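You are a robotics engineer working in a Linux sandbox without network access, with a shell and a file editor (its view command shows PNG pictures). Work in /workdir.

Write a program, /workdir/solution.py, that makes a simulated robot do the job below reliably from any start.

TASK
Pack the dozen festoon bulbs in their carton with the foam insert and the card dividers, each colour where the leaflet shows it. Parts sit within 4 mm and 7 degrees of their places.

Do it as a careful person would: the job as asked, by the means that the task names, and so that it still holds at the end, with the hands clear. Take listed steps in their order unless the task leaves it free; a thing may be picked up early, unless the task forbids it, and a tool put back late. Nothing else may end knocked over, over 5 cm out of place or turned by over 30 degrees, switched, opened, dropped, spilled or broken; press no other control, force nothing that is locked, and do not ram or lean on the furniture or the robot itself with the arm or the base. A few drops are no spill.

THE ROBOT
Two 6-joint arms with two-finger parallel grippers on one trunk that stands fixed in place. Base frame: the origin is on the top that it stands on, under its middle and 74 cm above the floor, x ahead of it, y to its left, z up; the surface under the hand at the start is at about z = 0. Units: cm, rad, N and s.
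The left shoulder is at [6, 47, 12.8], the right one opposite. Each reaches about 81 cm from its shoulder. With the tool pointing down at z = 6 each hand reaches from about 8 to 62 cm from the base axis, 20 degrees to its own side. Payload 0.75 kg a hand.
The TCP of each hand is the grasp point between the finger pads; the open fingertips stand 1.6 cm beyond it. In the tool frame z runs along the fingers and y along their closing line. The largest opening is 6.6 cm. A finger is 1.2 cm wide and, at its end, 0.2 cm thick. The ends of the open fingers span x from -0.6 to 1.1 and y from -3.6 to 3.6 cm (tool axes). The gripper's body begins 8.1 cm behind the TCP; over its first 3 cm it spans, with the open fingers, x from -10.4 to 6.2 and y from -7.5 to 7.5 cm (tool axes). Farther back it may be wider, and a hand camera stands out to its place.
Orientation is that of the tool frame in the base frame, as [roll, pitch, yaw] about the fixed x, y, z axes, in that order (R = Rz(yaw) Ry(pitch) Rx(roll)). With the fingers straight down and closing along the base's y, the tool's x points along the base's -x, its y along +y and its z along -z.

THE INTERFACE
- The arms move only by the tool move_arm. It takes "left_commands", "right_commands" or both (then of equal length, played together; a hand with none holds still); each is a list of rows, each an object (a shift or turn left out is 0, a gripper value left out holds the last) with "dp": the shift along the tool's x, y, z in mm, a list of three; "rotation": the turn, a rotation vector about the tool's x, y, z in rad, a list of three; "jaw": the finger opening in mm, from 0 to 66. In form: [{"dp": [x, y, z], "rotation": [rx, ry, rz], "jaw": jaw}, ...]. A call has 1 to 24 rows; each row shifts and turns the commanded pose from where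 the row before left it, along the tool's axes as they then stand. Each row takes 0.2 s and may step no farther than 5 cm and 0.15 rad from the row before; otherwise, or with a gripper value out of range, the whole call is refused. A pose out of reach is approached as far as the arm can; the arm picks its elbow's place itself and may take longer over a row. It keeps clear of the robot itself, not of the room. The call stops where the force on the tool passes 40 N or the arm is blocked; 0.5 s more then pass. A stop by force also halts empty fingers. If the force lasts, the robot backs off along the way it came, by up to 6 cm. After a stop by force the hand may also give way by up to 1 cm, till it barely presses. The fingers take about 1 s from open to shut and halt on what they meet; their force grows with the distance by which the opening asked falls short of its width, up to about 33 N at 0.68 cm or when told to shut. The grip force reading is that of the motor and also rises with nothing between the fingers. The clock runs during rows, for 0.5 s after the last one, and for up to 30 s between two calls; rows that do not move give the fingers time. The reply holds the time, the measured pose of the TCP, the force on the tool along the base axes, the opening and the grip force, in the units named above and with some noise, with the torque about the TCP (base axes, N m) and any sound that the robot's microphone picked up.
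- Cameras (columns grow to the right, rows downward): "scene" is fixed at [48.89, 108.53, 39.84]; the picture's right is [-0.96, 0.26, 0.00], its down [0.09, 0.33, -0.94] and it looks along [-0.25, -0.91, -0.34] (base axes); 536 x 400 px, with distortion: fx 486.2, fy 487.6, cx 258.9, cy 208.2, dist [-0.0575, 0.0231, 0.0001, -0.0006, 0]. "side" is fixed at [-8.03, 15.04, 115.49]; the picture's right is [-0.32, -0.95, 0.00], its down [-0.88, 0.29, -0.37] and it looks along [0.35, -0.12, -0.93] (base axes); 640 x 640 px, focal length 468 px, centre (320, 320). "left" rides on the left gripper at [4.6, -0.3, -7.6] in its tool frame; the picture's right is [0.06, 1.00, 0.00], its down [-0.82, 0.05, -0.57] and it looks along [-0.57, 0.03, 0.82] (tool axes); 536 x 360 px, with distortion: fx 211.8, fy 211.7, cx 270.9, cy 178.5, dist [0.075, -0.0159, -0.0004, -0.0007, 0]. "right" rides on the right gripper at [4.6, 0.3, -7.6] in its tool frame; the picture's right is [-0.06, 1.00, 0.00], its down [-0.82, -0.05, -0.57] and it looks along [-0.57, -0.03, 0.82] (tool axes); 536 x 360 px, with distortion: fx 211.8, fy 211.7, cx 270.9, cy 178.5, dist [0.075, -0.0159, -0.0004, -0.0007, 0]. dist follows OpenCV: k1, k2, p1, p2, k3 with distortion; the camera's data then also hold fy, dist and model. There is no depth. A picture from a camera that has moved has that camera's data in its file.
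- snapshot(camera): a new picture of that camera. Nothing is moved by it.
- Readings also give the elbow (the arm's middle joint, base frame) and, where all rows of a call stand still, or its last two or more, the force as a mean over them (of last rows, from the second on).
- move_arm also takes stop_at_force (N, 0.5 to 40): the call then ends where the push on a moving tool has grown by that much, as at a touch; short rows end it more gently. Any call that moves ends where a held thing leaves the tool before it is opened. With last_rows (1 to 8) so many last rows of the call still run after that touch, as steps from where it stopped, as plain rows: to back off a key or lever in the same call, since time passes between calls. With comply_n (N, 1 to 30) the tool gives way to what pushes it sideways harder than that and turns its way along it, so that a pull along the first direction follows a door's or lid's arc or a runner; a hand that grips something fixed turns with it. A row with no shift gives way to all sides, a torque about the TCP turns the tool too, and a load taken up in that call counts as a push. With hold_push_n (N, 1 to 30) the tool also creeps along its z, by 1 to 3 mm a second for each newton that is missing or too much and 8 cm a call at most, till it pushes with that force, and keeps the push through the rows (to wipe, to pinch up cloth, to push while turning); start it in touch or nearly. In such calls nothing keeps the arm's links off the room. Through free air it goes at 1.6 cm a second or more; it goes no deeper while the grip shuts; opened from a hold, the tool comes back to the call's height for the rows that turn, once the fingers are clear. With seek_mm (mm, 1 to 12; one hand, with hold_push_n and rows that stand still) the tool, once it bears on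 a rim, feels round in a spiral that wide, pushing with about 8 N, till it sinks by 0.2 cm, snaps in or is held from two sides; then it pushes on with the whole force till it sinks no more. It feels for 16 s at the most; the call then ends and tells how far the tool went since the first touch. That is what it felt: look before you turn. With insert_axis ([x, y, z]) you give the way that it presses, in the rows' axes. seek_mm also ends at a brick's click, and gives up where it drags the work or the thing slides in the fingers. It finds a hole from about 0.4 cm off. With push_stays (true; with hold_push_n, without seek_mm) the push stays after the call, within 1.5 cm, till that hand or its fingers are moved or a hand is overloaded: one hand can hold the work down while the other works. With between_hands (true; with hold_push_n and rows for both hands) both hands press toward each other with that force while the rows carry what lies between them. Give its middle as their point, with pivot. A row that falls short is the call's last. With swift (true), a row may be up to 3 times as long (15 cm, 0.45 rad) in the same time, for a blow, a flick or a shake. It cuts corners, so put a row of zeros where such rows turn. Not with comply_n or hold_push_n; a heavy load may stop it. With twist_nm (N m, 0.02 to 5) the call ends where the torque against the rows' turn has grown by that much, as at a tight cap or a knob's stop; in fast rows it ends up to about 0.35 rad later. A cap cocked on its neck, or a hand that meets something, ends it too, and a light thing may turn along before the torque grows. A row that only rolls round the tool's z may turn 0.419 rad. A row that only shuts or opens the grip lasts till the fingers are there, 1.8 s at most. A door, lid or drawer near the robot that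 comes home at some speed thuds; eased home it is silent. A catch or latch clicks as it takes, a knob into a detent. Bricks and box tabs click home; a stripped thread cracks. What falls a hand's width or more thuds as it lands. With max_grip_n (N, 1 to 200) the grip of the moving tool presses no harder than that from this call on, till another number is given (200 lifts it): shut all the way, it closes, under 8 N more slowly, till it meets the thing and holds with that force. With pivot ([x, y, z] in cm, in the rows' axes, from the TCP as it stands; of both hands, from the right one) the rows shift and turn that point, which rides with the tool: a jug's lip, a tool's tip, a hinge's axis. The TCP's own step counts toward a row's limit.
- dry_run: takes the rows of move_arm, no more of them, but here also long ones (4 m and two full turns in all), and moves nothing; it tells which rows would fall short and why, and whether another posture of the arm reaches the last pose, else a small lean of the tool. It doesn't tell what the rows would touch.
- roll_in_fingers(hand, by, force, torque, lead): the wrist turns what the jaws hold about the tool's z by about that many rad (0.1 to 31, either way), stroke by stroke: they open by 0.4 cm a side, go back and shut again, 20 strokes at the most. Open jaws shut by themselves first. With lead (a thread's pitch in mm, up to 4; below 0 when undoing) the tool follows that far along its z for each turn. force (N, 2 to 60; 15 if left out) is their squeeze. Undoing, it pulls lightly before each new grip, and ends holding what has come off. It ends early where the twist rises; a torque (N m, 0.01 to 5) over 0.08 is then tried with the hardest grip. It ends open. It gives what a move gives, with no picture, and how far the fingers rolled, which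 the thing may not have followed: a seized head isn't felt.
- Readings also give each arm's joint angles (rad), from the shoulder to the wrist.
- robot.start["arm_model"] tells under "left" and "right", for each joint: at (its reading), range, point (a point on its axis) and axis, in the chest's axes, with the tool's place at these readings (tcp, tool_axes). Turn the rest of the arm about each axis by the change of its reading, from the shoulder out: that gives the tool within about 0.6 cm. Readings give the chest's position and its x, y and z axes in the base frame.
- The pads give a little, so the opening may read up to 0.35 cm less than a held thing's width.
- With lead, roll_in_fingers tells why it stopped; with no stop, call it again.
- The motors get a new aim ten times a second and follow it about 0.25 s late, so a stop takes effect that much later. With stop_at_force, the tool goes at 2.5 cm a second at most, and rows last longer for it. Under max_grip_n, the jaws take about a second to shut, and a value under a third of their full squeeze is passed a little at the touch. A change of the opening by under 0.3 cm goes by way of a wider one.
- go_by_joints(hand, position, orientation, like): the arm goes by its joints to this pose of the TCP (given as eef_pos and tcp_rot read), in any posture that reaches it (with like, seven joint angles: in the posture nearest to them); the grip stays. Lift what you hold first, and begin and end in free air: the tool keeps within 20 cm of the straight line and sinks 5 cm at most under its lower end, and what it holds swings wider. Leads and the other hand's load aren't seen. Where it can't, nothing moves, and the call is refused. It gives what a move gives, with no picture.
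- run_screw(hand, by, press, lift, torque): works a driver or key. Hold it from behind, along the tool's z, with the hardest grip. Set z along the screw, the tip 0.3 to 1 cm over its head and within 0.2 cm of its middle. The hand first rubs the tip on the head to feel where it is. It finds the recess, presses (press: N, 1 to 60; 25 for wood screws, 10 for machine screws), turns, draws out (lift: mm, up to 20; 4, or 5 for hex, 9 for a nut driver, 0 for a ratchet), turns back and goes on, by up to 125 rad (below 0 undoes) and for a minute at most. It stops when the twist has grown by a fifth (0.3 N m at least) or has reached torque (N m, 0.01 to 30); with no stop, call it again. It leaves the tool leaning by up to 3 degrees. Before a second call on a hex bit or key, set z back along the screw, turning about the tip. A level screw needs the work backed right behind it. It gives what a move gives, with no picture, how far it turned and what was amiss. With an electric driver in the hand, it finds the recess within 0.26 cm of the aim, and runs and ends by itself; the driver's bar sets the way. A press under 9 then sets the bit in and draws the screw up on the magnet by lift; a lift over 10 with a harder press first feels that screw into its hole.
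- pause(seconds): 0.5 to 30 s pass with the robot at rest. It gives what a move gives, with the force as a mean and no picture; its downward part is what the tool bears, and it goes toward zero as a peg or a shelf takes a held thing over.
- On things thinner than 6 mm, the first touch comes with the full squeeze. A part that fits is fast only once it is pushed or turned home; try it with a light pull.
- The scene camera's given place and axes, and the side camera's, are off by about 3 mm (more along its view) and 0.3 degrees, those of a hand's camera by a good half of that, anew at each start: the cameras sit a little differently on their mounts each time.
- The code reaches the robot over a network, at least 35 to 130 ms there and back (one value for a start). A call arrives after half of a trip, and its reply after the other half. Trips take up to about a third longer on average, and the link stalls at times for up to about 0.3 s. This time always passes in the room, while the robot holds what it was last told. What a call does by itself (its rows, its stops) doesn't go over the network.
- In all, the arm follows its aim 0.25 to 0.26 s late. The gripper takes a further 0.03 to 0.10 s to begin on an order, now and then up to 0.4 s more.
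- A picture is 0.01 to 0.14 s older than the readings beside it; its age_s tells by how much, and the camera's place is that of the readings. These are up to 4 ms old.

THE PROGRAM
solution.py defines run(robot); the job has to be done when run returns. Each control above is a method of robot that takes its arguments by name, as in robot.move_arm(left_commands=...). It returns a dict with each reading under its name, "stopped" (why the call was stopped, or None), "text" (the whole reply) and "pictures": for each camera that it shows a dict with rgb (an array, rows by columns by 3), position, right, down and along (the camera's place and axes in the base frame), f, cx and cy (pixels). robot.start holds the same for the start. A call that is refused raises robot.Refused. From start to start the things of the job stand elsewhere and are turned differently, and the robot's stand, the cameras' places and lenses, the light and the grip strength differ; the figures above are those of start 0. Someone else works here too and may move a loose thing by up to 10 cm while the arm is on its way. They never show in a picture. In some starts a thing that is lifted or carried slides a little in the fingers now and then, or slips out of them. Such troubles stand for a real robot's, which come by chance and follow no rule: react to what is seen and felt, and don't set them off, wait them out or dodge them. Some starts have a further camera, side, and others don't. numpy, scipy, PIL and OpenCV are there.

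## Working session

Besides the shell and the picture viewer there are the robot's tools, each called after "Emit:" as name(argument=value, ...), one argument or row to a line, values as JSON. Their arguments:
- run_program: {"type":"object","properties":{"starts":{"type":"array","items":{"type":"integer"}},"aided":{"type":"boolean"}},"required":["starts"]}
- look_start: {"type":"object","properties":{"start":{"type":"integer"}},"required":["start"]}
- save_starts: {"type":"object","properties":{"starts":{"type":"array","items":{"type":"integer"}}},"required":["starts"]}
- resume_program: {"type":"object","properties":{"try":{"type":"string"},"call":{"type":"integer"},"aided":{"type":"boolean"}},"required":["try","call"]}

Start 0 reads:
clock: 0.0
left_eef_pos: [32.21, 14.76, 23.23]
left_tcp_rot: [3.133, -0.007, 3.141]
left_ft_force: [0.7, 0.0, -0.8]
left_ft_torque: [-0.01, 0.02, 0.01]
left_gripper_width: 6.59
left_gripper_force: 0.0
left_joint angles: [0.888, 0.202, 0.0, 1.293, 0.0, 1.658, 0.887]
left_elbow: [13.49, 37.78, 41.01]
right_eef_pos: [30.18, -18.55, 29.76]
right_tcp_rot: [-3.133, -0.005, -3.14]
right_ft_force: [0.0, 0.3, 0.0]
right_ft_torque: [-0.01, -0.03, 0.0]
right_gripper_width: 6.59
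right_gripper_force: 0.2
right_joint angles: [0.867, 0.086, 0.0, 1.232, 0.0, 1.834, 0.864]
right_elbow: [11.5, -40.5, 42.21]
chest position: [-0.0, 0.0, 12.8]
chest axes: [[1.0, 0.0004, 0.0], [-0.0004, 1.0, 0.0], [0.0, 0.0, 1.0]]
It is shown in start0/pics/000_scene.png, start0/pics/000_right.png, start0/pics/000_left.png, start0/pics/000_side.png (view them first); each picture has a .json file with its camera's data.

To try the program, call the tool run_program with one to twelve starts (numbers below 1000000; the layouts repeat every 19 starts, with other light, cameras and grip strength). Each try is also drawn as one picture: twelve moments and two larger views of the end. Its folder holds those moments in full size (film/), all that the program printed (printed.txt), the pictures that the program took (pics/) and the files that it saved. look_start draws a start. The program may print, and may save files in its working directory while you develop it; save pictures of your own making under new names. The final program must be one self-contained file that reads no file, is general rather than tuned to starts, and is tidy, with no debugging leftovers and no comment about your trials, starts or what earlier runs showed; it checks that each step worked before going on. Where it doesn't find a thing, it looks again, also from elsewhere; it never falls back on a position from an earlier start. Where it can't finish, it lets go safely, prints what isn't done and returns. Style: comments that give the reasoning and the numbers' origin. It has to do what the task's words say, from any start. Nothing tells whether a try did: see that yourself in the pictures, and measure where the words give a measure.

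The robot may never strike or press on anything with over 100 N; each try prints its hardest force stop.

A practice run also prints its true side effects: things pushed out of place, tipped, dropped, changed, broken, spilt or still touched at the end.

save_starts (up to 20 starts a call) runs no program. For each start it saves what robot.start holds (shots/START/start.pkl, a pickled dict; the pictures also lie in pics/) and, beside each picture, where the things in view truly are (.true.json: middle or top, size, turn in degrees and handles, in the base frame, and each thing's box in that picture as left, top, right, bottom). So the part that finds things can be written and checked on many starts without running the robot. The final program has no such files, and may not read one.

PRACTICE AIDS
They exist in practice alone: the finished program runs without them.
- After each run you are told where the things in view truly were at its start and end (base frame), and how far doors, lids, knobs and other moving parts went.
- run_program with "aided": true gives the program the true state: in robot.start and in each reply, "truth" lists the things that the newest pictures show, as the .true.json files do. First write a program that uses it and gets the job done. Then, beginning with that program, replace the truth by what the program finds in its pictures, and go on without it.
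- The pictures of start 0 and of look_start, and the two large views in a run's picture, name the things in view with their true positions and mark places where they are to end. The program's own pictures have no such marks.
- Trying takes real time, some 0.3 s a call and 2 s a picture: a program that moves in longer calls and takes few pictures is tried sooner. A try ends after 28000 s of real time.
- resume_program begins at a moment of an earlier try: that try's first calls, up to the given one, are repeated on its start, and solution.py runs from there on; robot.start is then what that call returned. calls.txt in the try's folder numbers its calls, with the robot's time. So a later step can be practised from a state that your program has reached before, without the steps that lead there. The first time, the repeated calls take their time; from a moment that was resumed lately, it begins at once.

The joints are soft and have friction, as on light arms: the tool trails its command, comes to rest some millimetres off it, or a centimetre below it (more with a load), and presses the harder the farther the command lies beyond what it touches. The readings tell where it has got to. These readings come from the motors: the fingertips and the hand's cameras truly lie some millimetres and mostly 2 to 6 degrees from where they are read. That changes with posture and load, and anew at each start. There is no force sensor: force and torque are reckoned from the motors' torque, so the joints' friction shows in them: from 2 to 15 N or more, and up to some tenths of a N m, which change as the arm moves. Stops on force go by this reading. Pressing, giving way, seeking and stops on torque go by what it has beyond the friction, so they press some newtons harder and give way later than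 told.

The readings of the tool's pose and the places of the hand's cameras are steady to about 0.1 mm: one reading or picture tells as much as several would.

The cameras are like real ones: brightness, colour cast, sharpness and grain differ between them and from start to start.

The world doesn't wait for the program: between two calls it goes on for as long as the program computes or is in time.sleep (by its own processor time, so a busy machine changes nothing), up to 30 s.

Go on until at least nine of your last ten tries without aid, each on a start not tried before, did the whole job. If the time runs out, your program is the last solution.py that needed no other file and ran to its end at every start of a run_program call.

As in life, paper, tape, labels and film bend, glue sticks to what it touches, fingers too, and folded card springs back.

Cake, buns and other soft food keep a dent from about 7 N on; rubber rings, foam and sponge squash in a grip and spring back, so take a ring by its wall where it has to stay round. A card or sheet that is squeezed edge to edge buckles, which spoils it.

```bash
cd /workdir; ls -laR . | head -50; cat start0/pics/*.json; nproc; free -g; python3 -c "import cv2,scipy,numpy;print(cv2.__version__,scipy.__version__,numpy.__version__)"
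```

```text
.:
total 16
drwxr-xr-x  4 agent agent 4096 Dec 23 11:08 .
drwxr-xr-x 22 root  root  4096 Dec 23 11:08 ..
drwxr-xr-x  2 agent agent 4096 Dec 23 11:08 pics
drwxr-xr-x  3 agent agent 4096 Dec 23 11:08 start0

./pics:
total 8
drwxr-xr-x 2 agent agent 4096 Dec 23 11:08 .
drwxr-xr-x 4 agent agent 4096 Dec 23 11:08 ..

./start0:
total 12
drwxr-xr-x 3 agent agent 4096 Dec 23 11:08 .
drwxr-xr-x 4 agent agent 4096 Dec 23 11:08 ..
drwxr-xr-x 2 agent agent 4096 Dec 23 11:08 pics

./start0/pics:
total 1348
drwxr-xr-x 2 agent agent   4096 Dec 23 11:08 .
drwxr-xr-x 3 agent agent   4096 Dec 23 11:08 ..
-rw-r--r-- 1 agent agent    274 Jan  1  1970 000_left.json
-rw-r--r-- 1 agent agent 231680 Jan  1  1970 000_left.png
-rw-r--r-- 1 agent agent    276 Jan  1  1970 000_right.json
-rw-r--r-- 1 agent agent 271462 Jan  1  1970 000_right.png
-rw-r--r-- 1 agent agent    273 Jan  1  1970 000_scene.json
-rw-r--r-- 1 agent agent 284315 Jan  1  1970 000_scene.png
-rw-r--r-- 1 agent agent    195 Jan  1  1970 000_side.json
-rw-r--r-- 1 agent agent 559276 Jan  1  1970 000_side.png
{"position": [27.57, 14.39, 30.98], "right": [-0.0572, 0.9983, 0.0103], "down": [0.8212, 0.0412, 0.5691], "along": [0.5677, 0.0409, -0.8222], "f": 211.8, "cx": 270.9, "cy": 178.5, "fy": 211.7, "dist": [0.075, -0.0159, -0.0004, -0.0007, 0], "model": "radial", "age_s": 0.035}{"position": [25.65, -18.13, 37.5], "right": [0.0595, 0.9982, -0.0076], "down": [0.8201, -0.0444, 0.5705], "along": [0.5691, -0.0402, -0.8213], "f": 211.8, "cx": 270.9, "cy": 178.5, "fy": 211.7, "dist": [0.075, -0.0159, -0.0004, -0.0007, 0], "model": "radial", "age_s": 0.052}{"position": [48.89, 108.53, 39.84], "right": [-0.9647, 0.2635, 0.0], "down": [0.09, 0.3294, -0.9399], "along": [-0.2477, -0.9067, -0.3414], "f": 486.2, "cx": 258.9, "cy":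 208.2, "fy": 487.6, "dist": [-0.0575, 0.0231, 0.0001, -0.0006, 0], "model": "radial", "age_s": 0.087}{"position": [-8.03, 15.04, 115.49], "right": [-0.3165, -0.9486, 0.0], "down": [-0.8812, 0.294, -0.3701], "along": [0.3511, -0.1171, -0.929], "f": 468.1, "cx": 320.0, "cy": 320.0, "age_s": 0.071}2
               total        used        free      shared  buff/cache   available
Mem:               3           0           3           0           0           3
Swap:              0           0           0
4.12.0 1.16.1 2.3.5
```

View /workdir/start0/pics/000_scene.png

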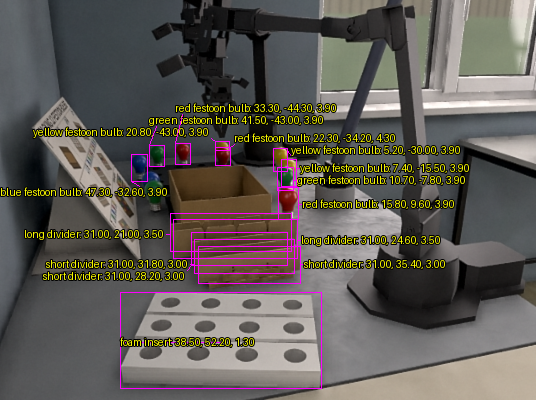

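View /workdir/start0/pics/000_right.png

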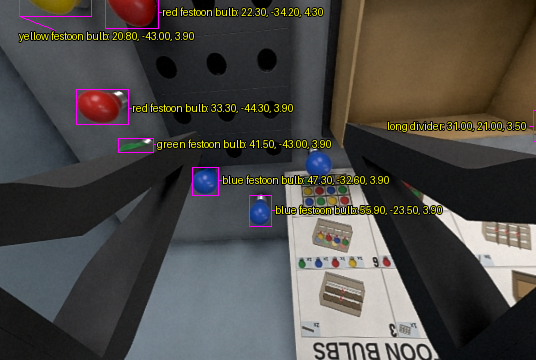

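View /workdir/start0/pics/000_left.png

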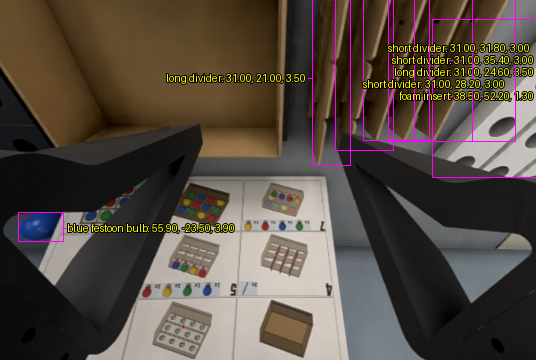

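View /workdir/start0/pics/000_side.png

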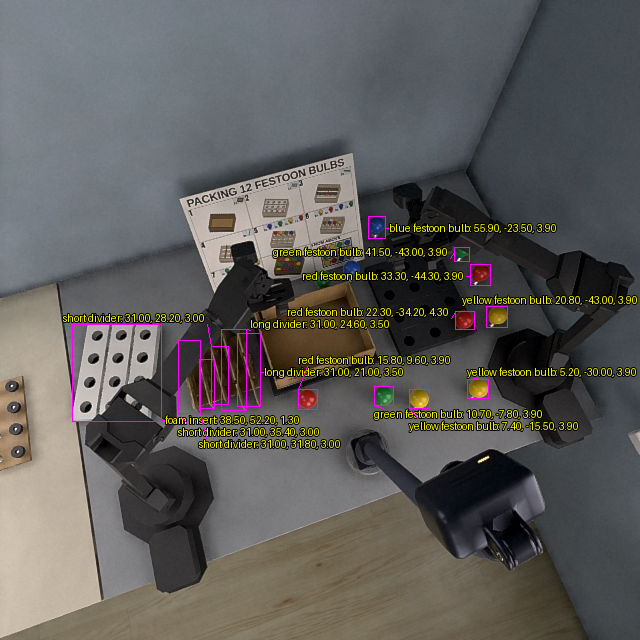

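Emit:
save_starts(
  starts=[0,1,2,3,4,5,6,7,8,9,10,11,12,13,14,15,16,17,18],
)

```text
shots/0: start.pkl, pics/000_scene.true.json, pics/000_right.true.json, pics/000_left.true.json, pics/000_side.true.json
shots/1: start.pkl, pics/000_scene.true.json, pics/000_right.true.json, pics/000_left.true.json, pics/000_side.true.json
shots/2: start.pkl, pics/000_scene.true.json, pics/000_right.true.json, pics/000_left.true.json, pics/000_side.true.json
shots/3: start.pkl, pics/000_scene.true.json, pics/000_right.true.json, pics/000_left.true.json, pics/000_side.true.json
shots/4: start.pkl, pics/000_scene.true.json, pics/000_right.true.json, pics/000_left.true.json, pics/000_side.true.json
shots/5: start.pkl, pics/000_scene.true.json, pics/000_right.true.json, pics/000_left.true.json, pics/000_side.true.json
shots/6: start.pkl, pics/000_scene.true.json, pics/000_right.true.json, pics/000_left.true.json, pics/000_side.true.json
shots/7: start.pkl, pics/000_scene.true.json, pics/000_right.true.json, pics/000_left.true.json, pics/000_side.true.json
shots/8: start.pkl, pics/000_scene.true.json, pics/000_right.true.json, pics/000_left.true.json, pics/000_side.true.json
shots/9: start.pkl, pics/000_scene.true.json, pics/000_right.true.json, pics/000_left.true.json, pics/000_side.true.json
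shots/10: start.pkl, pics/000_scene.true.json, pics/000_right.true.json, pics/000_left.true.json, pics/000_side.true.json
shots/11: start.pkl, pics/000_scene.true.json, pics/000_right.true.json, pics/000_left.true.json, pics/000_side.true.json
shots/12: start.pkl, pics/000_scene.true.json, pics/000_right.true.json, pics/000_left.true.json, pics/000_side.true.json
shots/13: start.pkl, pics/000_scene.true.json, pics/000_right.true.json, pics/000_left.true.json, pics/000_side.true.json
shots/14: start.pkl, pics/000_scene.true.json, pics/000_right.true.json, pics/000_left.true.json, pics/000_side.true.json
shots/15: start.pkl, pics/000_scene.true.json, pics/000_right.true.json, pics/000_left.true.json, pics/000_side.true.json
shots/16: start.pkl, pics/000_scene.true.json, pics/000_right.true.json, pics/000_left.true.json, pics/000_side.true.json
shots/17: start.pkl, pics/000_scene.true.json, pics/000_right.true.json, pics/000_left.true.json, pics/000_side.true.json
shots/18: start.pkl, pics/000_scene.true.json, pics/000_right.true.json, pics/000_left.true.json, pics/000_side.true.json
```

```bash
cd /workdir; ls shots/0 shots/0/pics; cat shots/0/pics/*side*.true.json; ls shots/*/pics/*side.png
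```

```text
shots/0:
pics
start.pkl

shots/0/pics:
000_left.json
000_left.png
000_left.true.json
000_right.json
000_right.png
000_right.true.json
000_scene.json
000_scene.png
000_scene.true.json
000_side.json
000_side.png
000_side.true.json
{"time_s": 0.0, "things": [{"name": "foam insert", "centre": [38.5, 52.2, 1.3], "size": [24.2, 18.1, 2.5], "yaw": 163.0, "tilt": 0, "foot_top_z": [0.0, 2.5], "box": [72, 324, 161, 421]}, {"name": "long divider", "centre": [31.0, 24.6, 3.5], "size": [24.2, 0.3, 5.4], "yaw": 0.0, "tilt": 0, "foot_top_z": [0.8, 6.2], "box": [221, 329, 246, 410]}, {"name": "long divider", "centre": [31.0, 21.0, 3.5], "size": [24.2, 0.3, 5.4], "yaw": 0.0, "tilt": 0, "foot_top_z": [0.8, 6.2], "box": [237, 333, 260, 406]}, {"name": "short divider", "centre": [31.0, 35.4, 3.0], "size": [18.1, 0.3, 4.4], "yaw": 0.0, "tilt": 0, "foot_top_z": [0.8, 5.2], "box": [178, 340, 200, 413]}, {"name": "short divider", "centre": [31.0, 31.8, 3.0], "size": [18.1, 0.3, 4.4], "yaw": 0.0, "tilt": 0, "foot_top_z": [0.8, 5.2], "box": [199, 359, 214, 408]}, {"name": "short divider", "centre": [31.0, 28.2, 3.0], "size": [18.1, 0.3, 4.4], "yaw": 0.0, "tilt": 0, "foot_top_z": [0.8, 5.2], "box": [211, 346, 228, 404]}, {"name": "red festoon bulb", "centre": [22.3, -34.2, 4.3], "size": [4.5, 4.5, 7.8], "yaw": 90.0, "tilt": 0, "foot_top_z": [0.4, 8.2], "box": [455, 311, 474, 329]}, {"name": "yellow festoon bulb", "centre": [20.8, -43.0, 3.9], "size": [4.5, 4.5, 7.8], "yaw": 1.0, "tilt": 0, "foot_top_z": [0.0, 7.8], "box": [486, 306, 507, 327]}, {"name": "green festoon bulb", "centre": [41.5, -43.0, 3.9], "size": [4.5, 4.5, 7.8], "yaw": 172.0, "tilt": 0, "foot_top_z": [0.0, 7.8], "box": [454, 247, 469, 261]}, {"name": "blue festoon bulb", "centre": [55.9, -23.5, 3.9], "size": [4.5, 4.5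, 7.8], "yaw": 120.0, "tilt": 0, "foot_top_z": [0.0, 7.8], "box": [368, 216, 385, 238]}, {"name": "green festoon bulb", "centre": [10.7, -7.8, 3.9], "size": [4.5, 4.5, 7.8], "yaw": 179.0, "tilt": 0, "foot_top_z": [0.0, 7.8], "box": [374, 386, 393, 405]}, {"name": "blue festoon bulb", "centre": [47.3, -32.6, 3.9], "size": [4.5, 4.5, 7.8], "yaw": 39.0, "tilt": 0, "foot_top_z": [0.0, 7.8]}, {"name": "red festoon bulb", "centre": [33.3, -44.3, 3.9], "size": [4.5, 4.5, 7.8], "yaw": 79.0, "tilt": 0, "foot_top_z": [0.0, 7.8], "box": [470, 264, 490, 285]}, {"name": "yellow festoon bulb", "centre": [5.2, -30.0, 3.9], "size": [4.5, 4.5, 7.8], "yaw": -33.0, "tilt": 0, "foot_top_z": [0.0, 7.8], "box": [467, 379, 488, 398]}, {"name": "yellow festoon bulb", "centre": [7.4, -15.5, 3.9], "size": [4.5, 4.5, 7.8], "yaw": -114.0, "tilt": 0, "foot_top_z": [0.0, 7.8], "box": [409, 389, 429, 408]}, {"name": "red festoon bulb", "centre": [15.8, 9.6, 3.9], "size": [4.5, 4.5, 7.8], "yaw": -91.0, "tilt": 0, "foot_top_z": [0.0, 7.8], "box": [298, 389, 317, 409]}]}shots/0/pics/000_side.png
shots/1/pics/000_side.png
shots/10/pics/000_side.png
shots/11/pics/000_side.png
shots/12/pics/000_side.png
shots/13/pics/000_side.png
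shots/14/pics/000_side.png
shots/15/pics/000_side.png
shots/16/pics/000_side.png
shots/17/pics/000_side.png
shots/18/pics/000_side.png
shots/2/pics/000_side.png
shots/3/pics/000_side.png
shots/4/pics/000_side.png
shots/5/pics/000_side.png
shots/6/pics/000_side.png
shots/7/pics/000_side.png
shots/8/pics/000_side.png
shots/9/pics/000_side.png
```

```bash
cd /workdir; mkdir -p dev v; cat > dev/a.py <<'E'
import pickle,json,glob,numpy as np,cv2
s=pickle.load(open('shots/0/start.pkl','rb'))
for k,v in s.items():
    if k!='pictures': print(k,':',v)
for k,v in s['pictures'].items(): print(k,{a:b for a,b in v.items() if a!='rgb'})
for i in range(19):
    T={}
    for f in glob.glob(f'shots/{i}/pics/*.true.json'):
        for t in json.load(open(f))['things']:
            T[(t['name'],tuple(t['centre']))]=t
    print('---',i)
    for k in sorted(T):
        t=T[k]
        if 'bulb' not in k[0]: print(k[0],k[1],t['size'],t['yaw'],t['tilt'],{a:b for a,b in t.items() if a not in('name','centre','size','yaw','tilt','box','foot_top_z')})
    print([(k[0][0],k[1],T[k]['tilt']) for k in sorted(T) if 'bulb' in k[0]])
for cam in ['side','scene']:
  for j in range(0,19,4):
    ims=[cv2.imread(f'shots/{i%19}/pics/000_{cam}.png') for i in range(j,j+4)]
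    h=max(i.shape[0] for i in ims);w=max(i.shape[1] for i in ims)
    ims=[cv2.copyMakeBorder(i,0,h-i.shape[0],0,w-i.shape[1],0) for i in ims]
    cv2.imwrite(f'v/{cam}{j}.png',np.vstack([np.hstack(ims[:2]),np.hstack(ims[2:])]))
E
python3 dev/a.py
```

```text
stopped : None
text : clock: 0.0
left_eef_pos: [32.21, 14.76, 23.23]
left_tcp_rot: [3.133, -0.007, 3.141]
left_ft_force: [0.7, 0.0, -0.8]
left_ft_torque: [-0.01, 0.02, 0.01]
left_gripper_width: 6.59
left_gripper_force: 0.0
left_joint angles: [0.888, 0.202, 0.0, 1.293, 0.0, 1.658, 0.887]
left_elbow: [13.49, 37.78, 41.01]
right_eef_pos: [30.18, -18.55, 29.76]
right_tcp_rot: [-3.133, -0.005, -3.14]
right_ft_force: [0.0, 0.3, 0.0]
right_ft_torque: [-0.01, -0.03, 0.0]
right_gripper_width: 6.59
right_gripper_force: 0.2
right_joint angles: [0.867, 0.086, 0.0, 1.232, 0.0, 1.834, 0.864]
right_elbow: [11.5, -40.5, 42.21]
chest position: [-0.0, 0.0, 12.8]
chest axes: [[1.0, 0.0004, 0.0], [-0.0004, 1.0, 0.0], [0.0, 0.0, 1.0]]
clock : 0.0
left_eef_pos : [32.21, 14.76, 23.23]
left_tcp_rot : [3.133, -0.007, 3.141]
left_ft_force : [0.7, 0.0, -0.8]
left_ft_torque : [-0.01, 0.02, 0.01]
left_gripper_width : 6.59
left_gripper_force : 0.0
left_joint angles : [0.888, 0.202, 0.0, 1.293, 0.0, 1.658, 0.887]
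left_elbow : [13.49, 37.78, 41.01]
right_eef_pos : [30.18, -18.55, 29.76]
right_tcp_rot : [-3.133, -0.005, -3.14]
right_ft_force : [0.0, 0.3, 0.0]
right_ft_torque : [-0.01, -0.03, 0.0]
right_gripper_width : 6.59
right_gripper_force : 0.2
right_joint angles : [0.867, 0.086, 0.0, 1.232, 0.0, 1.834, 0.864]
right_elbow : [11.5, -40.5, 42.21]
chest position : [-0.0, 0.0, 12.8]
chest axes : [[1.0, 0.0004, 0.0], [-0.0004, 1.0, 0.0], [0.0, 0.0, 1.0]]
arm_model : {'left': {'at': [0.88802, 0.20298, 0.0, 1.29329, 0.00087, 1.65771, 0.88645], 'range': [[-3.05433, 3.05433], [-1.81514, 1.22173], [0.0, 0.0], [0.03491, 3.10669], [-3.05433, 3.05433], [-1.8326, 2.19911], [-3.05433, 3.05433]], 'point': [[6.0, 47.0, -4.8], [6.0, 47.0, 0.0], [6.0, 47.0, 0.0], [13.5, 37.78, 28.19], [26.08, 22.31, 29.67], [32.38, 14.57, 30.42], [32.29, 14.67, 19.94]], 'axis': [[0.0, 0.0, -1.0], [0.7758, 0.631, 0.0], [0.0, 0.0, 0.0], [0.7758, 0.631, 0.0], [-0.6293, 0.7736, -0.0743], [0.7758, 0.6309, -0.0009], [0.0085, -0.0091, 0.9999]], 'slides': [False, False, False, False, False, False, False], 'tcp': [32.21, 14.75, 10.44], 'tool_axes': [[-1.0, 0.0008, 0.0077], [0.0008, 1.0, 0.0091], [-0.0077, 0.0091, -0.9999]]}, 'right': {'at': [0.86656, 0.085, 0.0, 1.23185, 0.0, 1.83521, 0.86359], 'range': [[-3.05433, 3.05433], [-1.81514, 1.22173], [0.0, 0.0], [0.03491, 3.10669], [-3.05433, 3.05433], [-1.8326, 2.19911], [-3.05433, 3.05433]], 'point': [[6.0, -47.0, -4.8], [6.0, -47.0, 0.0], [6.0, -47.0, 0.0], [11.49, -40.54, 29.39], [24.02, -25.78, 34.41], [30.29, -18.41, 36.92], [30.22, -18.49, 26.45]], 'axis': [[0.0, 0.0, 1.0], [-0.7621, 0.6474, 0.0], [0.0, 0.0, 0.0], [-0.7621, 0.6474, 0.0], [0.6267, 0.7377, 0.2512], [-0.7621, 0.6474, 0.0], [-0.0068, -0.008, -0.9999]], 'slides': [False, False, False, False, False, False, False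], 'tcp': [30.16, -18.57, 16.95], 'tool_axes': [[-1.0, -0.0021, 0.006], [-0.0022, 1.0, -0.008], [-0.006, -0.008, -1.0]]}}
scene {'position': array([ 48.89, 108.53,  39.84]), 'right': array([-0.9647,  0.2635,  0.    ]), 'down': array([ 0.09  ,  0.3294, -0.9399]), 'along': array([-0.2477, -0.9067, -0.3414]), 'f': 486.2, 'cx': 258.9, 'cy': 208.2, 'fy': 487.6, 'dist': array([-0.0575,  0.0231,  0.0001, -0.0006,  0.    ]), 'model': 'radial', 'age_s': 0.087}
right {'position': array([ 25.65, -18.13,  37.5 ]), 'right': array([ 0.0595,  0.9982, -0.0076]), 'down': array([ 0.8201, -0.0444,  0.5705]), 'along': array([ 0.5691, -0.0402, -0.8213]), 'f': 211.8, 'cx': 270.9, 'cy': 178.5, 'fy': 211.7, 'dist': array([ 0.075 , -0.0159, -0.0004, -0.0007,  0.    ]), 'model': 'radial', 'age_s': 0.052}
left {'position': array([27.57, 14.39, 30.98]), 'right': array([-0.0572,  0.9983,  0.0103]), 'down': array([0.8212, 0.0412, 0.5691]), 'along': array([ 0.5677,  0.0409, -0.8222]), 'f': 211.8, 'cx': 270.9, 'cy': 178.5, 'fy': 211.7, 'dist': array([ 0.075 , -0.0159, -0.0004, -0.0007,  0.    ]), 'model': 'radial', 'age_s': 0.035}
side {'position': array([ -8.03,  15.04, 115.49]), 'right': array([-0.3165, -0.9486,  0.    ]), 'down': array([-0.8812,  0.294 , -0.3701]), 'along': array([ 0.3511, -0.1171, -0.929 ]), 'f': 468.1, 'cx': 320.0, 'cy': 320.0, 'age_s': 0.071}
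--- 0
foam insert (38.5, 52.2, 1.3) [24.2, 18.1, 2.5] 163.0 0 {}
long divider (31.0, 21.0, 3.5) [24.2, 0.3, 5.4] 0.0 0 {}
long divider (31.0, 24.6, 3.5) [24.2, 0.3, 5.4] 0.0 0 {}
short divider (31.0, 28.2, 3.0) [18.1, 0.3, 4.4] 0.0 0 {}
short divider (31.0, 31.8, 3.0) [18.1, 0.3, 4.4] 0.0 0 {}
short divider (31.0, 35.4, 3.0) [18.1, 0.3, 4.4] 0.0 0 {}
[('b', (47.3, -32.6, 3.9), 0), ('b', (55.9, -23.5, 3.9), 0), ('g', (10.7, -7.8, 3.9), 0), ('g', (41.5, -43.0, 3.9), 0), ('r', (15.8, 9.6, 3.9), 0), ('r', (22.3, -34.2, 4.3), 0), ('r', (33.3, -44.3, 3.9), 0), ('y', (5.2, -30.0, 3.9), 0), ('y', (7.4, -15.5, 3.9), 0), ('y', (20.8, -43.0, 3.9), 0)]
--- 1
foam insert (36.8, 49.0, 1.3) [24.2, 18.1, 2.5] -170.0 0 {}
long divider (36.0, 21.0, 3.5) [24.2, 0.3, 5.4] 0.0 0 {}
long divider (36.0, 24.6, 3.5) [24.2, 0.3, 5.4] 0.0 0 {}
short divider (36.0, 28.2, 3.0) [18.1, 0.3, 4.4] 0.0 0 {}
short divider (36.0, 31.8, 3.0) [18.1, 0.3, 4.4] 0.0 0 {}
short divider (36.0, 35.4, 3.0) [18.1, 0.3, 4.4] 0.0 0 {}
[('b', (53.4, -29.2, 3.9), 0), ('b', (61.1, -30.3, 3.9), 0), ('g', (15.3, -29.9, 3.9), 0), ('g', (46.5, -45.5, 3.9), 0), ('r', (16.4, -9.4, 3.9), 0), ('r', (17.9, -37.1, 3.9), 0), ('r', (29.6, -14.7, 3.9), 0), ('y', (6.8, -6.7, 3.9), 0), ('y', (34.1, -34.2, 4.3), 0), ('y', (34.1, -27.0, 4.3), 0)]
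--- 2
foam insert (32.3, 50.3, 1.3) [24.2, 18.1, 2.5] -173.0 0 {}
long divider (36.0, 21.0, 3.5) [24.2, 0.3, 5.4] 0.0 0 {}
long divider (36.0, 24.6, 3.5) [24.2, 0.3, 5.4] 0.0 0 {}
short divider (36.0, 28.2, 3.0) [18.1, 0.3, 4.4] 0.0 0 {}
short divider (36.0, 31.8, 3.0) [18.1, 0.3, 4.4] 0.0 0 {}
short divider (36.0, 35.4, 3.0) [18.1, 0.3, 4.4] 0.0 0 {}
[('b', (57.0, -23.7, 3.9), 0), ('b', (61.1, -34.8, 3.9), 0), ('g', (25.1, -42.2, 3.9), 0), ('g', (40.1, -14.4, 3.9), 0), ('r', (10.6, -19.0, 3.9), 0), ('r', (27.3, -34.2, 4.3), 0), ('r', (46.8, -45.9, 3.9), 0), ('y', (14.7, -33.4, 3.9), 0), ('y', (38.4, -46.3, 3.9), 0), ('y', (56.4, -42.6, 3.9), 0)]
--- 3
foam insert (37.1, 46.6, 1.3) [24.2, 18.1, 2.5] -174.0 0 {}
long divider (36.0, 16.0, 3.5) [24.2, 0.3, 5.4] 0.0 0 {}
long divider (36.0, 19.6, 3.5) [24.2, 0.3, 5.4] 0.0 0 {}
short divider (36.0, 23.2, 3.0) [18.1, 0.3, 4.4] 0.0 0 {}
short divider (36.0, 26.8, 3.0) [18.1, 0.3, 4.4] 0.0 0 {}
short divider (36.0, 30.4, 3.0) [18.1, 0.3, 4.4] 0.0 0 {}
[('b', (47.7, -32.0, 4.3), 0), ('b', (61.0, -46.7, 3.9), 0), ('g', (18.3, 2.3, 3.9), 0), ('g', (18.6, -39.0, 3.9), 0), ('r', (27.3, -24.8, 4.3), 0), ('r', (29.0, -45.9, 3.9), 0), ('r', (44.2, -50.7, 3.9), 0), ('y', (10.6, -21.4, 3.9), 0), ('y', (34.1, -24.8, 4.3), 0), ('y', (58.9, -34.7, 3.9), 0)]
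--- 4
foam insert (36.0, 47.7, 1.3) [24.2, 18.1, 2.5] -146.0 0 {}
long divider (36.0, 16.0, 3.5) [24.2, 0.3, 5.4] 0.0 0 {}
long divider (36.0, 19.6, 3.5) [24.2, 0.3, 5.4] 0.0 0 {}
short divider (36.0, 23.2, 3.0) [18.1, 0.3, 4.4] 0.0 0 {}
short divider (36.0, 26.8, 3.0) [18.1, 0.3, 4.4] 0.0 0 {}
short divider (36.0, 30.4, 3.0) [18.1, 0.3, 4.4] 0.0 0 {}
[('b', (12.4, -29.0, 3.9), 0), ('b', (57.4, -30.4, 3.9), 0), ('g', (40.9, -39.2, 4.3), 0), ('g', (40.9, -32.0, 4.3), 0), ('r', (19.3, -28.4, 3.9), 0), ('r', (27.3, -32.0, 4.3), 0), ('r', (45.1, -48.2, 3.9), 0), ('y', (19.1, -15.0, 3.9), 0), ('y', (26.8, -47.3, 3.9), 0), ('y', (66.6, -42.0, 3.9), 0)]
--- 5
foam insert (35.9, 46.9, 1.3) [24.2, 18.1, 2.5] -98.0 0 {}
long divider (36.0, 16.0, 3.5) [24.2, 0.3, 5.4] 0.0 0 {}
long divider (36.0, 19.6, 3.5) [24.2, 0.3, 5.4] 0.0 0 {}
short divider (36.0, 23.2, 3.0) [18.1, 0.3, 4.4] 0.0 0 {}
short divider (36.0, 26.8, 3.0) [18.1, 0.3, 4.4] 0.0 0 {}
short divider (36.0, 30.4, 3.0) [18.1, 0.3, 4.4] 0.0 0 {}
[('b', (7.8, -17.8, 3.9), 0), ('b', (38.6, -45.9, 3.9), 0), ('g', (17.3, -14.8, 3.9), 0), ('g', (20.5, -5.2, 3.9), 0), ('r', (21.6, -46.5, 1.9), 79), ('r', (28.2, -51.0, 3.9), 0), ('r', (55.9, -50.0, 3.9), 0), ('y', (8.1, -26.8, 3.9), 0), ('y', (34.1, -32.0, 4.3), 0), ('y', (34.1, -24.8, 4.3), 0)]
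--- 6
foam insert (32.2, 53.4, 1.3) [24.2, 18.1, 2.5] 105.0 0 {}
long divider (36.0, 21.0, 3.5) [24.2, 0.3, 5.4] 0.0 0 {}
long divider (36.0, 24.6, 3.5) [24.2, 0.3, 5.4] 0.0 0 {}
short divider (36.0, 28.2, 3.0) [18.1, 0.3, 4.4] 0.0 0 {}
short divider (36.0, 31.8, 3.0) [18.1, 0.3, 4.4] 0.0 0 {}
short divider (36.0, 35.4, 3.0) [18.1, 0.3, 4.4] 0.0 0 {}
[('b', (47.7, -34.2, 4.3), 0), ('b', (60.8, -18.5, 3.9), 0), ('g', (7.4, -24.4, 3.9), 0), ('g', (16.7, -10.2, 3.9), 0), ('r', (18.0, -2.8, 3.9), 0), ('r', (29.1, -44.4, 3.9), 0), ('r', (37.9, -46.9, 3.9), 0), ('y', (8.0, -10.2, 3.9), 0), ('y', (18.8, -34.1, 3.9), 0), ('y', (49.4, -41.9, 3.9), 0)]
--- 7
foam insert (36.7, 49.2, 1.3) [24.2, 18.1, 2.5] 129.0 0 {}
long divider (36.0, 16.0, 3.5) [24.2, 0.3, 5.4] 0.0 0 {}
long divider (36.0, 19.6, 3.5) [24.2, 0.3, 5.4] 0.0 0 {}
short divider (36.0, 23.2, 3.0) [18.1, 0.3, 4.4] 0.0 0 {}
short divider (36.0, 26.8, 3.0) [18.1, 0.3, 4.4] 0.0 0 {}
short divider (36.0, 30.4, 3.0) [18.1, 0.3, 4.4] 0.0 0 {}
[('b', (47.7, -32.0, 4.3), 0), ('b', (52.9, -40.7, 3.9), 0), ('g', (36.7, -19.8, 3.9), 0), ('g', (40.9, -39.2, 4.3), 0), ('r', (10.3, -22.4, 3.9), 0), ('r', (27.3, -32.0, 4.3), 0), ('r', (40.3, -49.1, 3.9), 0), ('y', (19.7, -46.0, 3.9), 0), ('y', (21.5, 1.3, 3.9), 0), ('y', (64.2, -27.1, 3.9), 0)]
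--- 8
foam insert (35.9, 42.3, 1.3) [24.2, 18.1, 2.5] 46.0 0 {}
long divider (36.0, 11.0, 3.5) [24.2, 0.3, 5.4] 0.0 0 {}
long divider (36.0, 14.6, 3.5) [24.2, 0.3, 5.4] 0.0 0 {}
short divider (36.0, 18.2, 3.0) [18.1, 0.3, 4.4] 0.0 0 {}
short divider (36.0, 21.8, 3.0) [18.1, 0.3, 4.4] 0.0 0 {}
short divider (36.0, 25.4, 3.0) [18.1, 0.3, 4.4] 0.0 0 {}
[('b', (33.2, -24.4, 3.9), 0), ('b', (38.8, -51.8, 3.9), 0), ('g', (21.6, -52.4, 3.9), 0), ('g', (56.1, -40.0, 3.9), 0), ('r', (15.9, -18.0, 3.9), 0), ('r', (25.1, -23.5, 3.9), 0), ('r', (57.2, -31.8, 3.9), 0), ('y', (18.2, 5.1, 3.9), 0), ('y', (34.1, -37.0, 4.3), 0), ('y', (45.5, -52.0, 3.9), 0)]
--- 9
foam insert (34.7, 50.1, 1.3) [24.2, 18.1, 2.5] -139.0 0 {}
long divider (36.0, 16.0, 3.5) [24.2, 0.3, 5.4] 0.0 0 {}
long divider (36.0, 19.6, 3.5) [24.2, 0.3, 5.4] 0.0 0 {}
short divider (36.0, 23.2, 3.0) [18.1, 0.3, 4.4] 0.0 0 {}
short divider (36.0, 26.8, 3.0) [18.1, 0.3, 4.4] 0.0 0 {}
short divider (36.0, 30.4, 3.0) [18.1, 0.3, 4.4] 0.0 0 {}
[('b', (18.8, -34.5, 3.9), 0), ('b', (59.9, -27.9, 3.9), 0), ('g', (20.0, -44.9, 3.9), 0), ('g', (40.9, -32.0, 4.3), 0), ('r', (9.8, -10.6, 3.9), 0), ('r', (27.3, -39.2, 4.3), 0), ('r', (49.3, -19.7, 3.9), 0), ('y', (15.0, -2.6, 3.9), 0), ('y', (33.4, -48.5, 3.9), 0), ('y', (34.1, -39.2, 4.3), 0)]
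--- 10
foam insert (32.7, 49.6, 1.3) [24.2, 18.1, 2.5] 147.0 0 {}
long divider (36.0, 16.0, 3.5) [24.2, 0.3, 5.4] 0.0 0 {}
long divider (36.0, 19.6, 3.5) [24.2, 0.3, 5.4] 0.0 0 {}
short divider (36.0, 23.2, 3.0) [18.1, 0.3, 4.4] 0.0 0 {}
short divider (36.0, 26.8, 3.0) [18.1, 0.3, 4.4] 0.0 0 {}
short divider (36.0, 30.4, 3.0) [18.1, 0.3, 4.4] 0.0 0 {}
[('b', (26.8, -48.6, 3.9), 0), ('b', (50.7, -50.1, 3.9), 0), ('g', (8.7, -26.1, 3.9), 0), ('g', (42.3, -51.9, 3.9), 0), ('r', (10.0, -14.9, 3.9), 0), ('r', (21.6, -14.4, 3.9), 0), ('r', (35.4, -49.0, 3.9), 0), ('y', (20.0, -47.3, 3.9), 0), ('y', (34.1, -32.0, 4.3), 0), ('y', (62.2, -32.7, 3.9), 0)]
--- 11
foam insert (32.3, 51.5, 1.3) [24.2, 18.1, 2.5] 18.0 0 {}
long divider (31.0, 21.0, 3.5) [24.2, 0.3, 5.4] 0.0 0 {}
long divider (31.0, 24.6, 3.5) [24.2, 0.3, 5.4] 0.0 0 {}
short divider (31.0, 28.2, 3.0) [18.1, 0.3, 4.4] 0.0 0 {}
short divider (31.0, 31.8, 3.0) [18.1, 0.3, 4.4] 0.0 0 {}
short divider (31.0, 35.4, 3.0) [18.1, 0.3, 4.4] 0.0 0 {}
[('b', (35.8, -48.3, 3.9), 0), ('b', (60.2, -35.8, 3.9), 0), ('g', (5.4, -23.0, 3.9), 0), ('g', (15.7, -27.8, 3.9), 0), ('r', (15.1, 5.3, 3.9), 0), ('r', (22.3, -34.2, 4.3), 0), ('r', (27.1, -45.7, 3.9), 0), ('y', (14.3, -14.0, 3.9), 0), ('y', (29.1, -34.2, 4.3), 0), ('y', (60.6, -20.0, 3.9), 0)]
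--- 12
foam insert (30.2, 51.7, 1.3) [24.2, 18.1, 2.5] 99.0 0 {}
long divider (36.0, 21.0, 3.5) [24.2, 0.3, 5.4] 0.0 0 {}
long divider (36.0, 24.6, 3.5) [24.2, 0.3, 5.4] 0.0 0 {}
short divider (36.0, 28.2, 3.0) [18.1, 0.3, 4.4] 0.0 0 {}
short divider (36.0, 31.8, 3.0) [18.1, 0.3, 4.4] 0.0 0 {}
short divider (36.0, 35.4, 3.0) [18.1, 0.3, 4.4] 0.0 0 {}
[('b', (58.9, -41.3, 3.9), 0), ('b', (66.1, -23.3, 3.9), 0), ('g', (19.3, -26.6, 3.9), 0), ('g', (44.8, -45.7, 3.9), 0), ('r', (19.8, -2.3, 3.9), 0), ('r', (27.3, -27.0, 4.3), 0), ('r', (37.0, -42.8, 3.9), 0), ('y', (27.4, -44.5, 3.9), 0), ('y', (34.1, -34.2, 4.3), 0), ('y', (34.1, -27.0, 4.3), 0)]
--- 13
foam insert (42.7, 47.8, 1.3) [24.2, 18.1, 2.5] 103.0 0 {}
long divider (36.0, 16.0, 3.5) [24.2, 0.3, 5.4] 0.0 0 {}
long divider (36.0, 19.6, 3.5) [24.2, 0.3, 5.4] 0.0 0 {}
short divider (36.0, 23.2, 3.0) [18.1, 0.3, 4.4] 0.0 0 {}
short divider (36.0, 26.8, 3.0) [18.1, 0.3, 4.4] 0.0 0 {}
short divider (36.0, 30.4, 3.0) [18.1, 0.3, 4.4] 0.0 0 {}
[('b', (36.3, -51.1, 3.9), 0), ('b', (53.2, -35.6, 3.9), 0), ('g', (13.1, -19.7, 3.9), 0), ('g', (27.1, -51.9, 3.9), 0), ('r', (7.9, -32.2, 1.9), 79), ('r', (36.2, -20.0, 3.9), 0), ('r', (61.6, -40.9, 3.9), 0), ('y', (34.1, -32.0, 4.3), 0), ('y', (44.9, -45.1, 3.9), 0), ('y', (59.7, -31.1, 3.9), 0)]
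--- 14
foam insert (43.8, 52.1, 1.3) [24.2, 18.1, 2.5] 32.0 0 {}
long divider (36.0, 16.0, 3.5) [24.2, 0.3, 5.4] 0.0 0 {}
long divider (36.0, 19.6, 3.5) [24.2, 0.3, 5.4] 0.0 0 {}
short divider (36.0, 23.2, 3.0) [18.1, 0.3, 4.4] 0.0 0 {}
short divider (36.0, 26.8, 3.0) [18.1, 0.3, 4.4] 0.0 0 {}
short divider (36.0, 30.4, 3.0) [18.1, 0.3, 4.4] 0.0 0 {}
[('b', (8.1, -21.3, 3.9), 0), ('b', (52.2, -30.1, 3.9), 0), ('g', (7.1, -30.9, 3.9), 0), ('g', (47.7, -50.0, 3.9), 0), ('r', (17.5, -18.5, 3.9), 0), ('r', (29.9, -48.8, 3.9), 0), ('r', (34.5, -19.2, 3.9), 0), ('y', (15.4, -46.5, 4.3), 2), ('y', (16.3, -6.1, 3.9), 0), ('y', (41.8, -19.0, 3.9), 0)]
--- 15
foam insert (31.8, 40.2, 1.3) [24.2, 18.1, 2.5] 10.0 0 {}
long divider (36.0, 11.0, 3.5) [24.2, 0.3, 5.4] 0.0 0 {}
long divider (36.0, 14.6, 3.5) [24.2, 0.3, 5.4] 0.0 0 {}
short divider (36.0, 18.2, 3.0) [18.1, 0.3, 4.4] 0.0 0 {}
short divider (36.0, 21.8, 3.0) [18.1, 0.3, 4.4] 0.0 0 {}
short divider (36.0, 25.4, 3.0) [18.1, 0.3, 4.4] 0.0 0 {}
[('b', (47.7, -44.2, 4.3), 0), ('b', (51.4, -54.3, 3.9), 0), ('g', (25.0, -52.5, 3.9), 0), ('g', (43.8, -52.7, 3.9), 0), ('r', (12.8, -38.5, 4.3), 1), ('r', (16.1, -18.7, 3.9), 0), ('r', (16.9, -8.4, 3.9), 0), ('y', (15.8, -50.6, 4.3), 1), ('y', (49.9, -21.5, 3.9), 0), ('y', (65.9, -37.4, 3.9), 0)]
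--- 16
foam insert (33.8, 51.0, 1.3) [24.2, 18.1, 2.5] 128.0 0 {}
long divider (36.0, 16.0, 3.5) [24.2, 0.3, 5.4] 0.0 0 {}
long divider (36.0, 19.6, 3.5) [24.2, 0.3, 5.4] 0.0 0 {}
short divider (36.0, 23.2, 3.0) [18.1, 0.3, 4.4] 0.0 0 {}
short divider (36.0, 26.8, 3.0) [18.1, 0.3, 4.4] 0.0 0 {}
short divider (36.0, 30.4, 3.0) [18.1, 0.3, 4.4] 0.0 0 {}
[('b', (14.3, -38.9, 4.3), 2), ('b', (22.1, -31.1, 3.9), 0), ('g', (60.0, -44.4, 3.9), 0), ('g', (68.4, -25.3, 3.9), 0), ('r', (19.4, -3.6, 3.9), 0), ('r', (32.2, -51.1, 3.9), 0), ('r', (39.1, -51.6, 3.9), 0), ('y', (16.8, -11.7, 3.9), 0), ('y', (29.1, -19.0, 3.9), 0), ('y', (34.1, -32.0, 4.3), 0)]
--- 17
foam insert (34.2, 48.7, 1.3) [24.2, 18.1, 2.5] -27.0 0 {}
long divider (36.0, 16.0, 3.5) [24.2, 0.3, 5.4] 0.0 0 {}
long divider (36.0, 19.6, 3.5) [24.2, 0.3, 5.4] 0.0 0 {}
short divider (36.0, 23.2, 3.0) [18.1, 0.3, 4.4] 0.0 0 {}
short divider (36.0, 26.8, 3.0) [18.1, 0.3, 4.4] 0.0 0 {}
short divider (36.0, 30.4, 3.0) [18.1, 0.3, 4.4] 0.0 0 {}
[('b', (13.5, -31.4, 3.9), 0), ('b', (52.7, -42.6, 3.9), 0), ('g', (34.1, -50.6, 3.9), 0), ('g', (52.2, -34.6, 3.9), 0), ('r', (16.0, -14.2, 3.9), 0), ('r', (17.4, -21.9, 3.9), 0), ('r', (19.1, -47.4, 3.9), 0), ('y', (13.9, -38.6, 4.3), 1), ('y', (18.1, -5.8, 3.9), 0), ('y', (47.0, -19.4, 3.9), 0)]
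--- 18
foam insert (32.8, 49.3, 1.3) [24.2, 18.1, 2.5] 44.0 0 {}
long divider (36.0, 16.0, 3.5) [24.2, 0.3, 5.4] 0.0 0 {}
long divider (36.0, 19.6, 3.5) [24.2, 0.3, 5.4] 0.0 0 {}
short divider (36.0, 23.2, 3.0) [18.1, 0.3, 4.4] 0.0 0 {}
short divider (36.0, 26.8, 3.0) [18.1, 0.3, 4.4] 0.0 0 {}
short divider (36.0, 30.4, 3.0) [18.1, 0.3, 4.4] 0.0 0 {}
[('b', (8.2, -30.7, 3.9), 0), ('b', (60.2, -26.9, 3.9), 0), ('g', (40.9, -32.0, 4.3), 0), ('g', (42.4, -49.2, 3.9), 0), ('r', (22.6, -2.8, 3.9), 0), ('r', (27.3, -32.0, 4.3), 0), ('r', (53.1, -38.2, 3.9), 0), ('y', (16.6, -28.4, 3.9), 0), ('y', (30.4, -19.6, 3.9), 0), ('y', (30.5, -50.4, 3.9), 0)]
```

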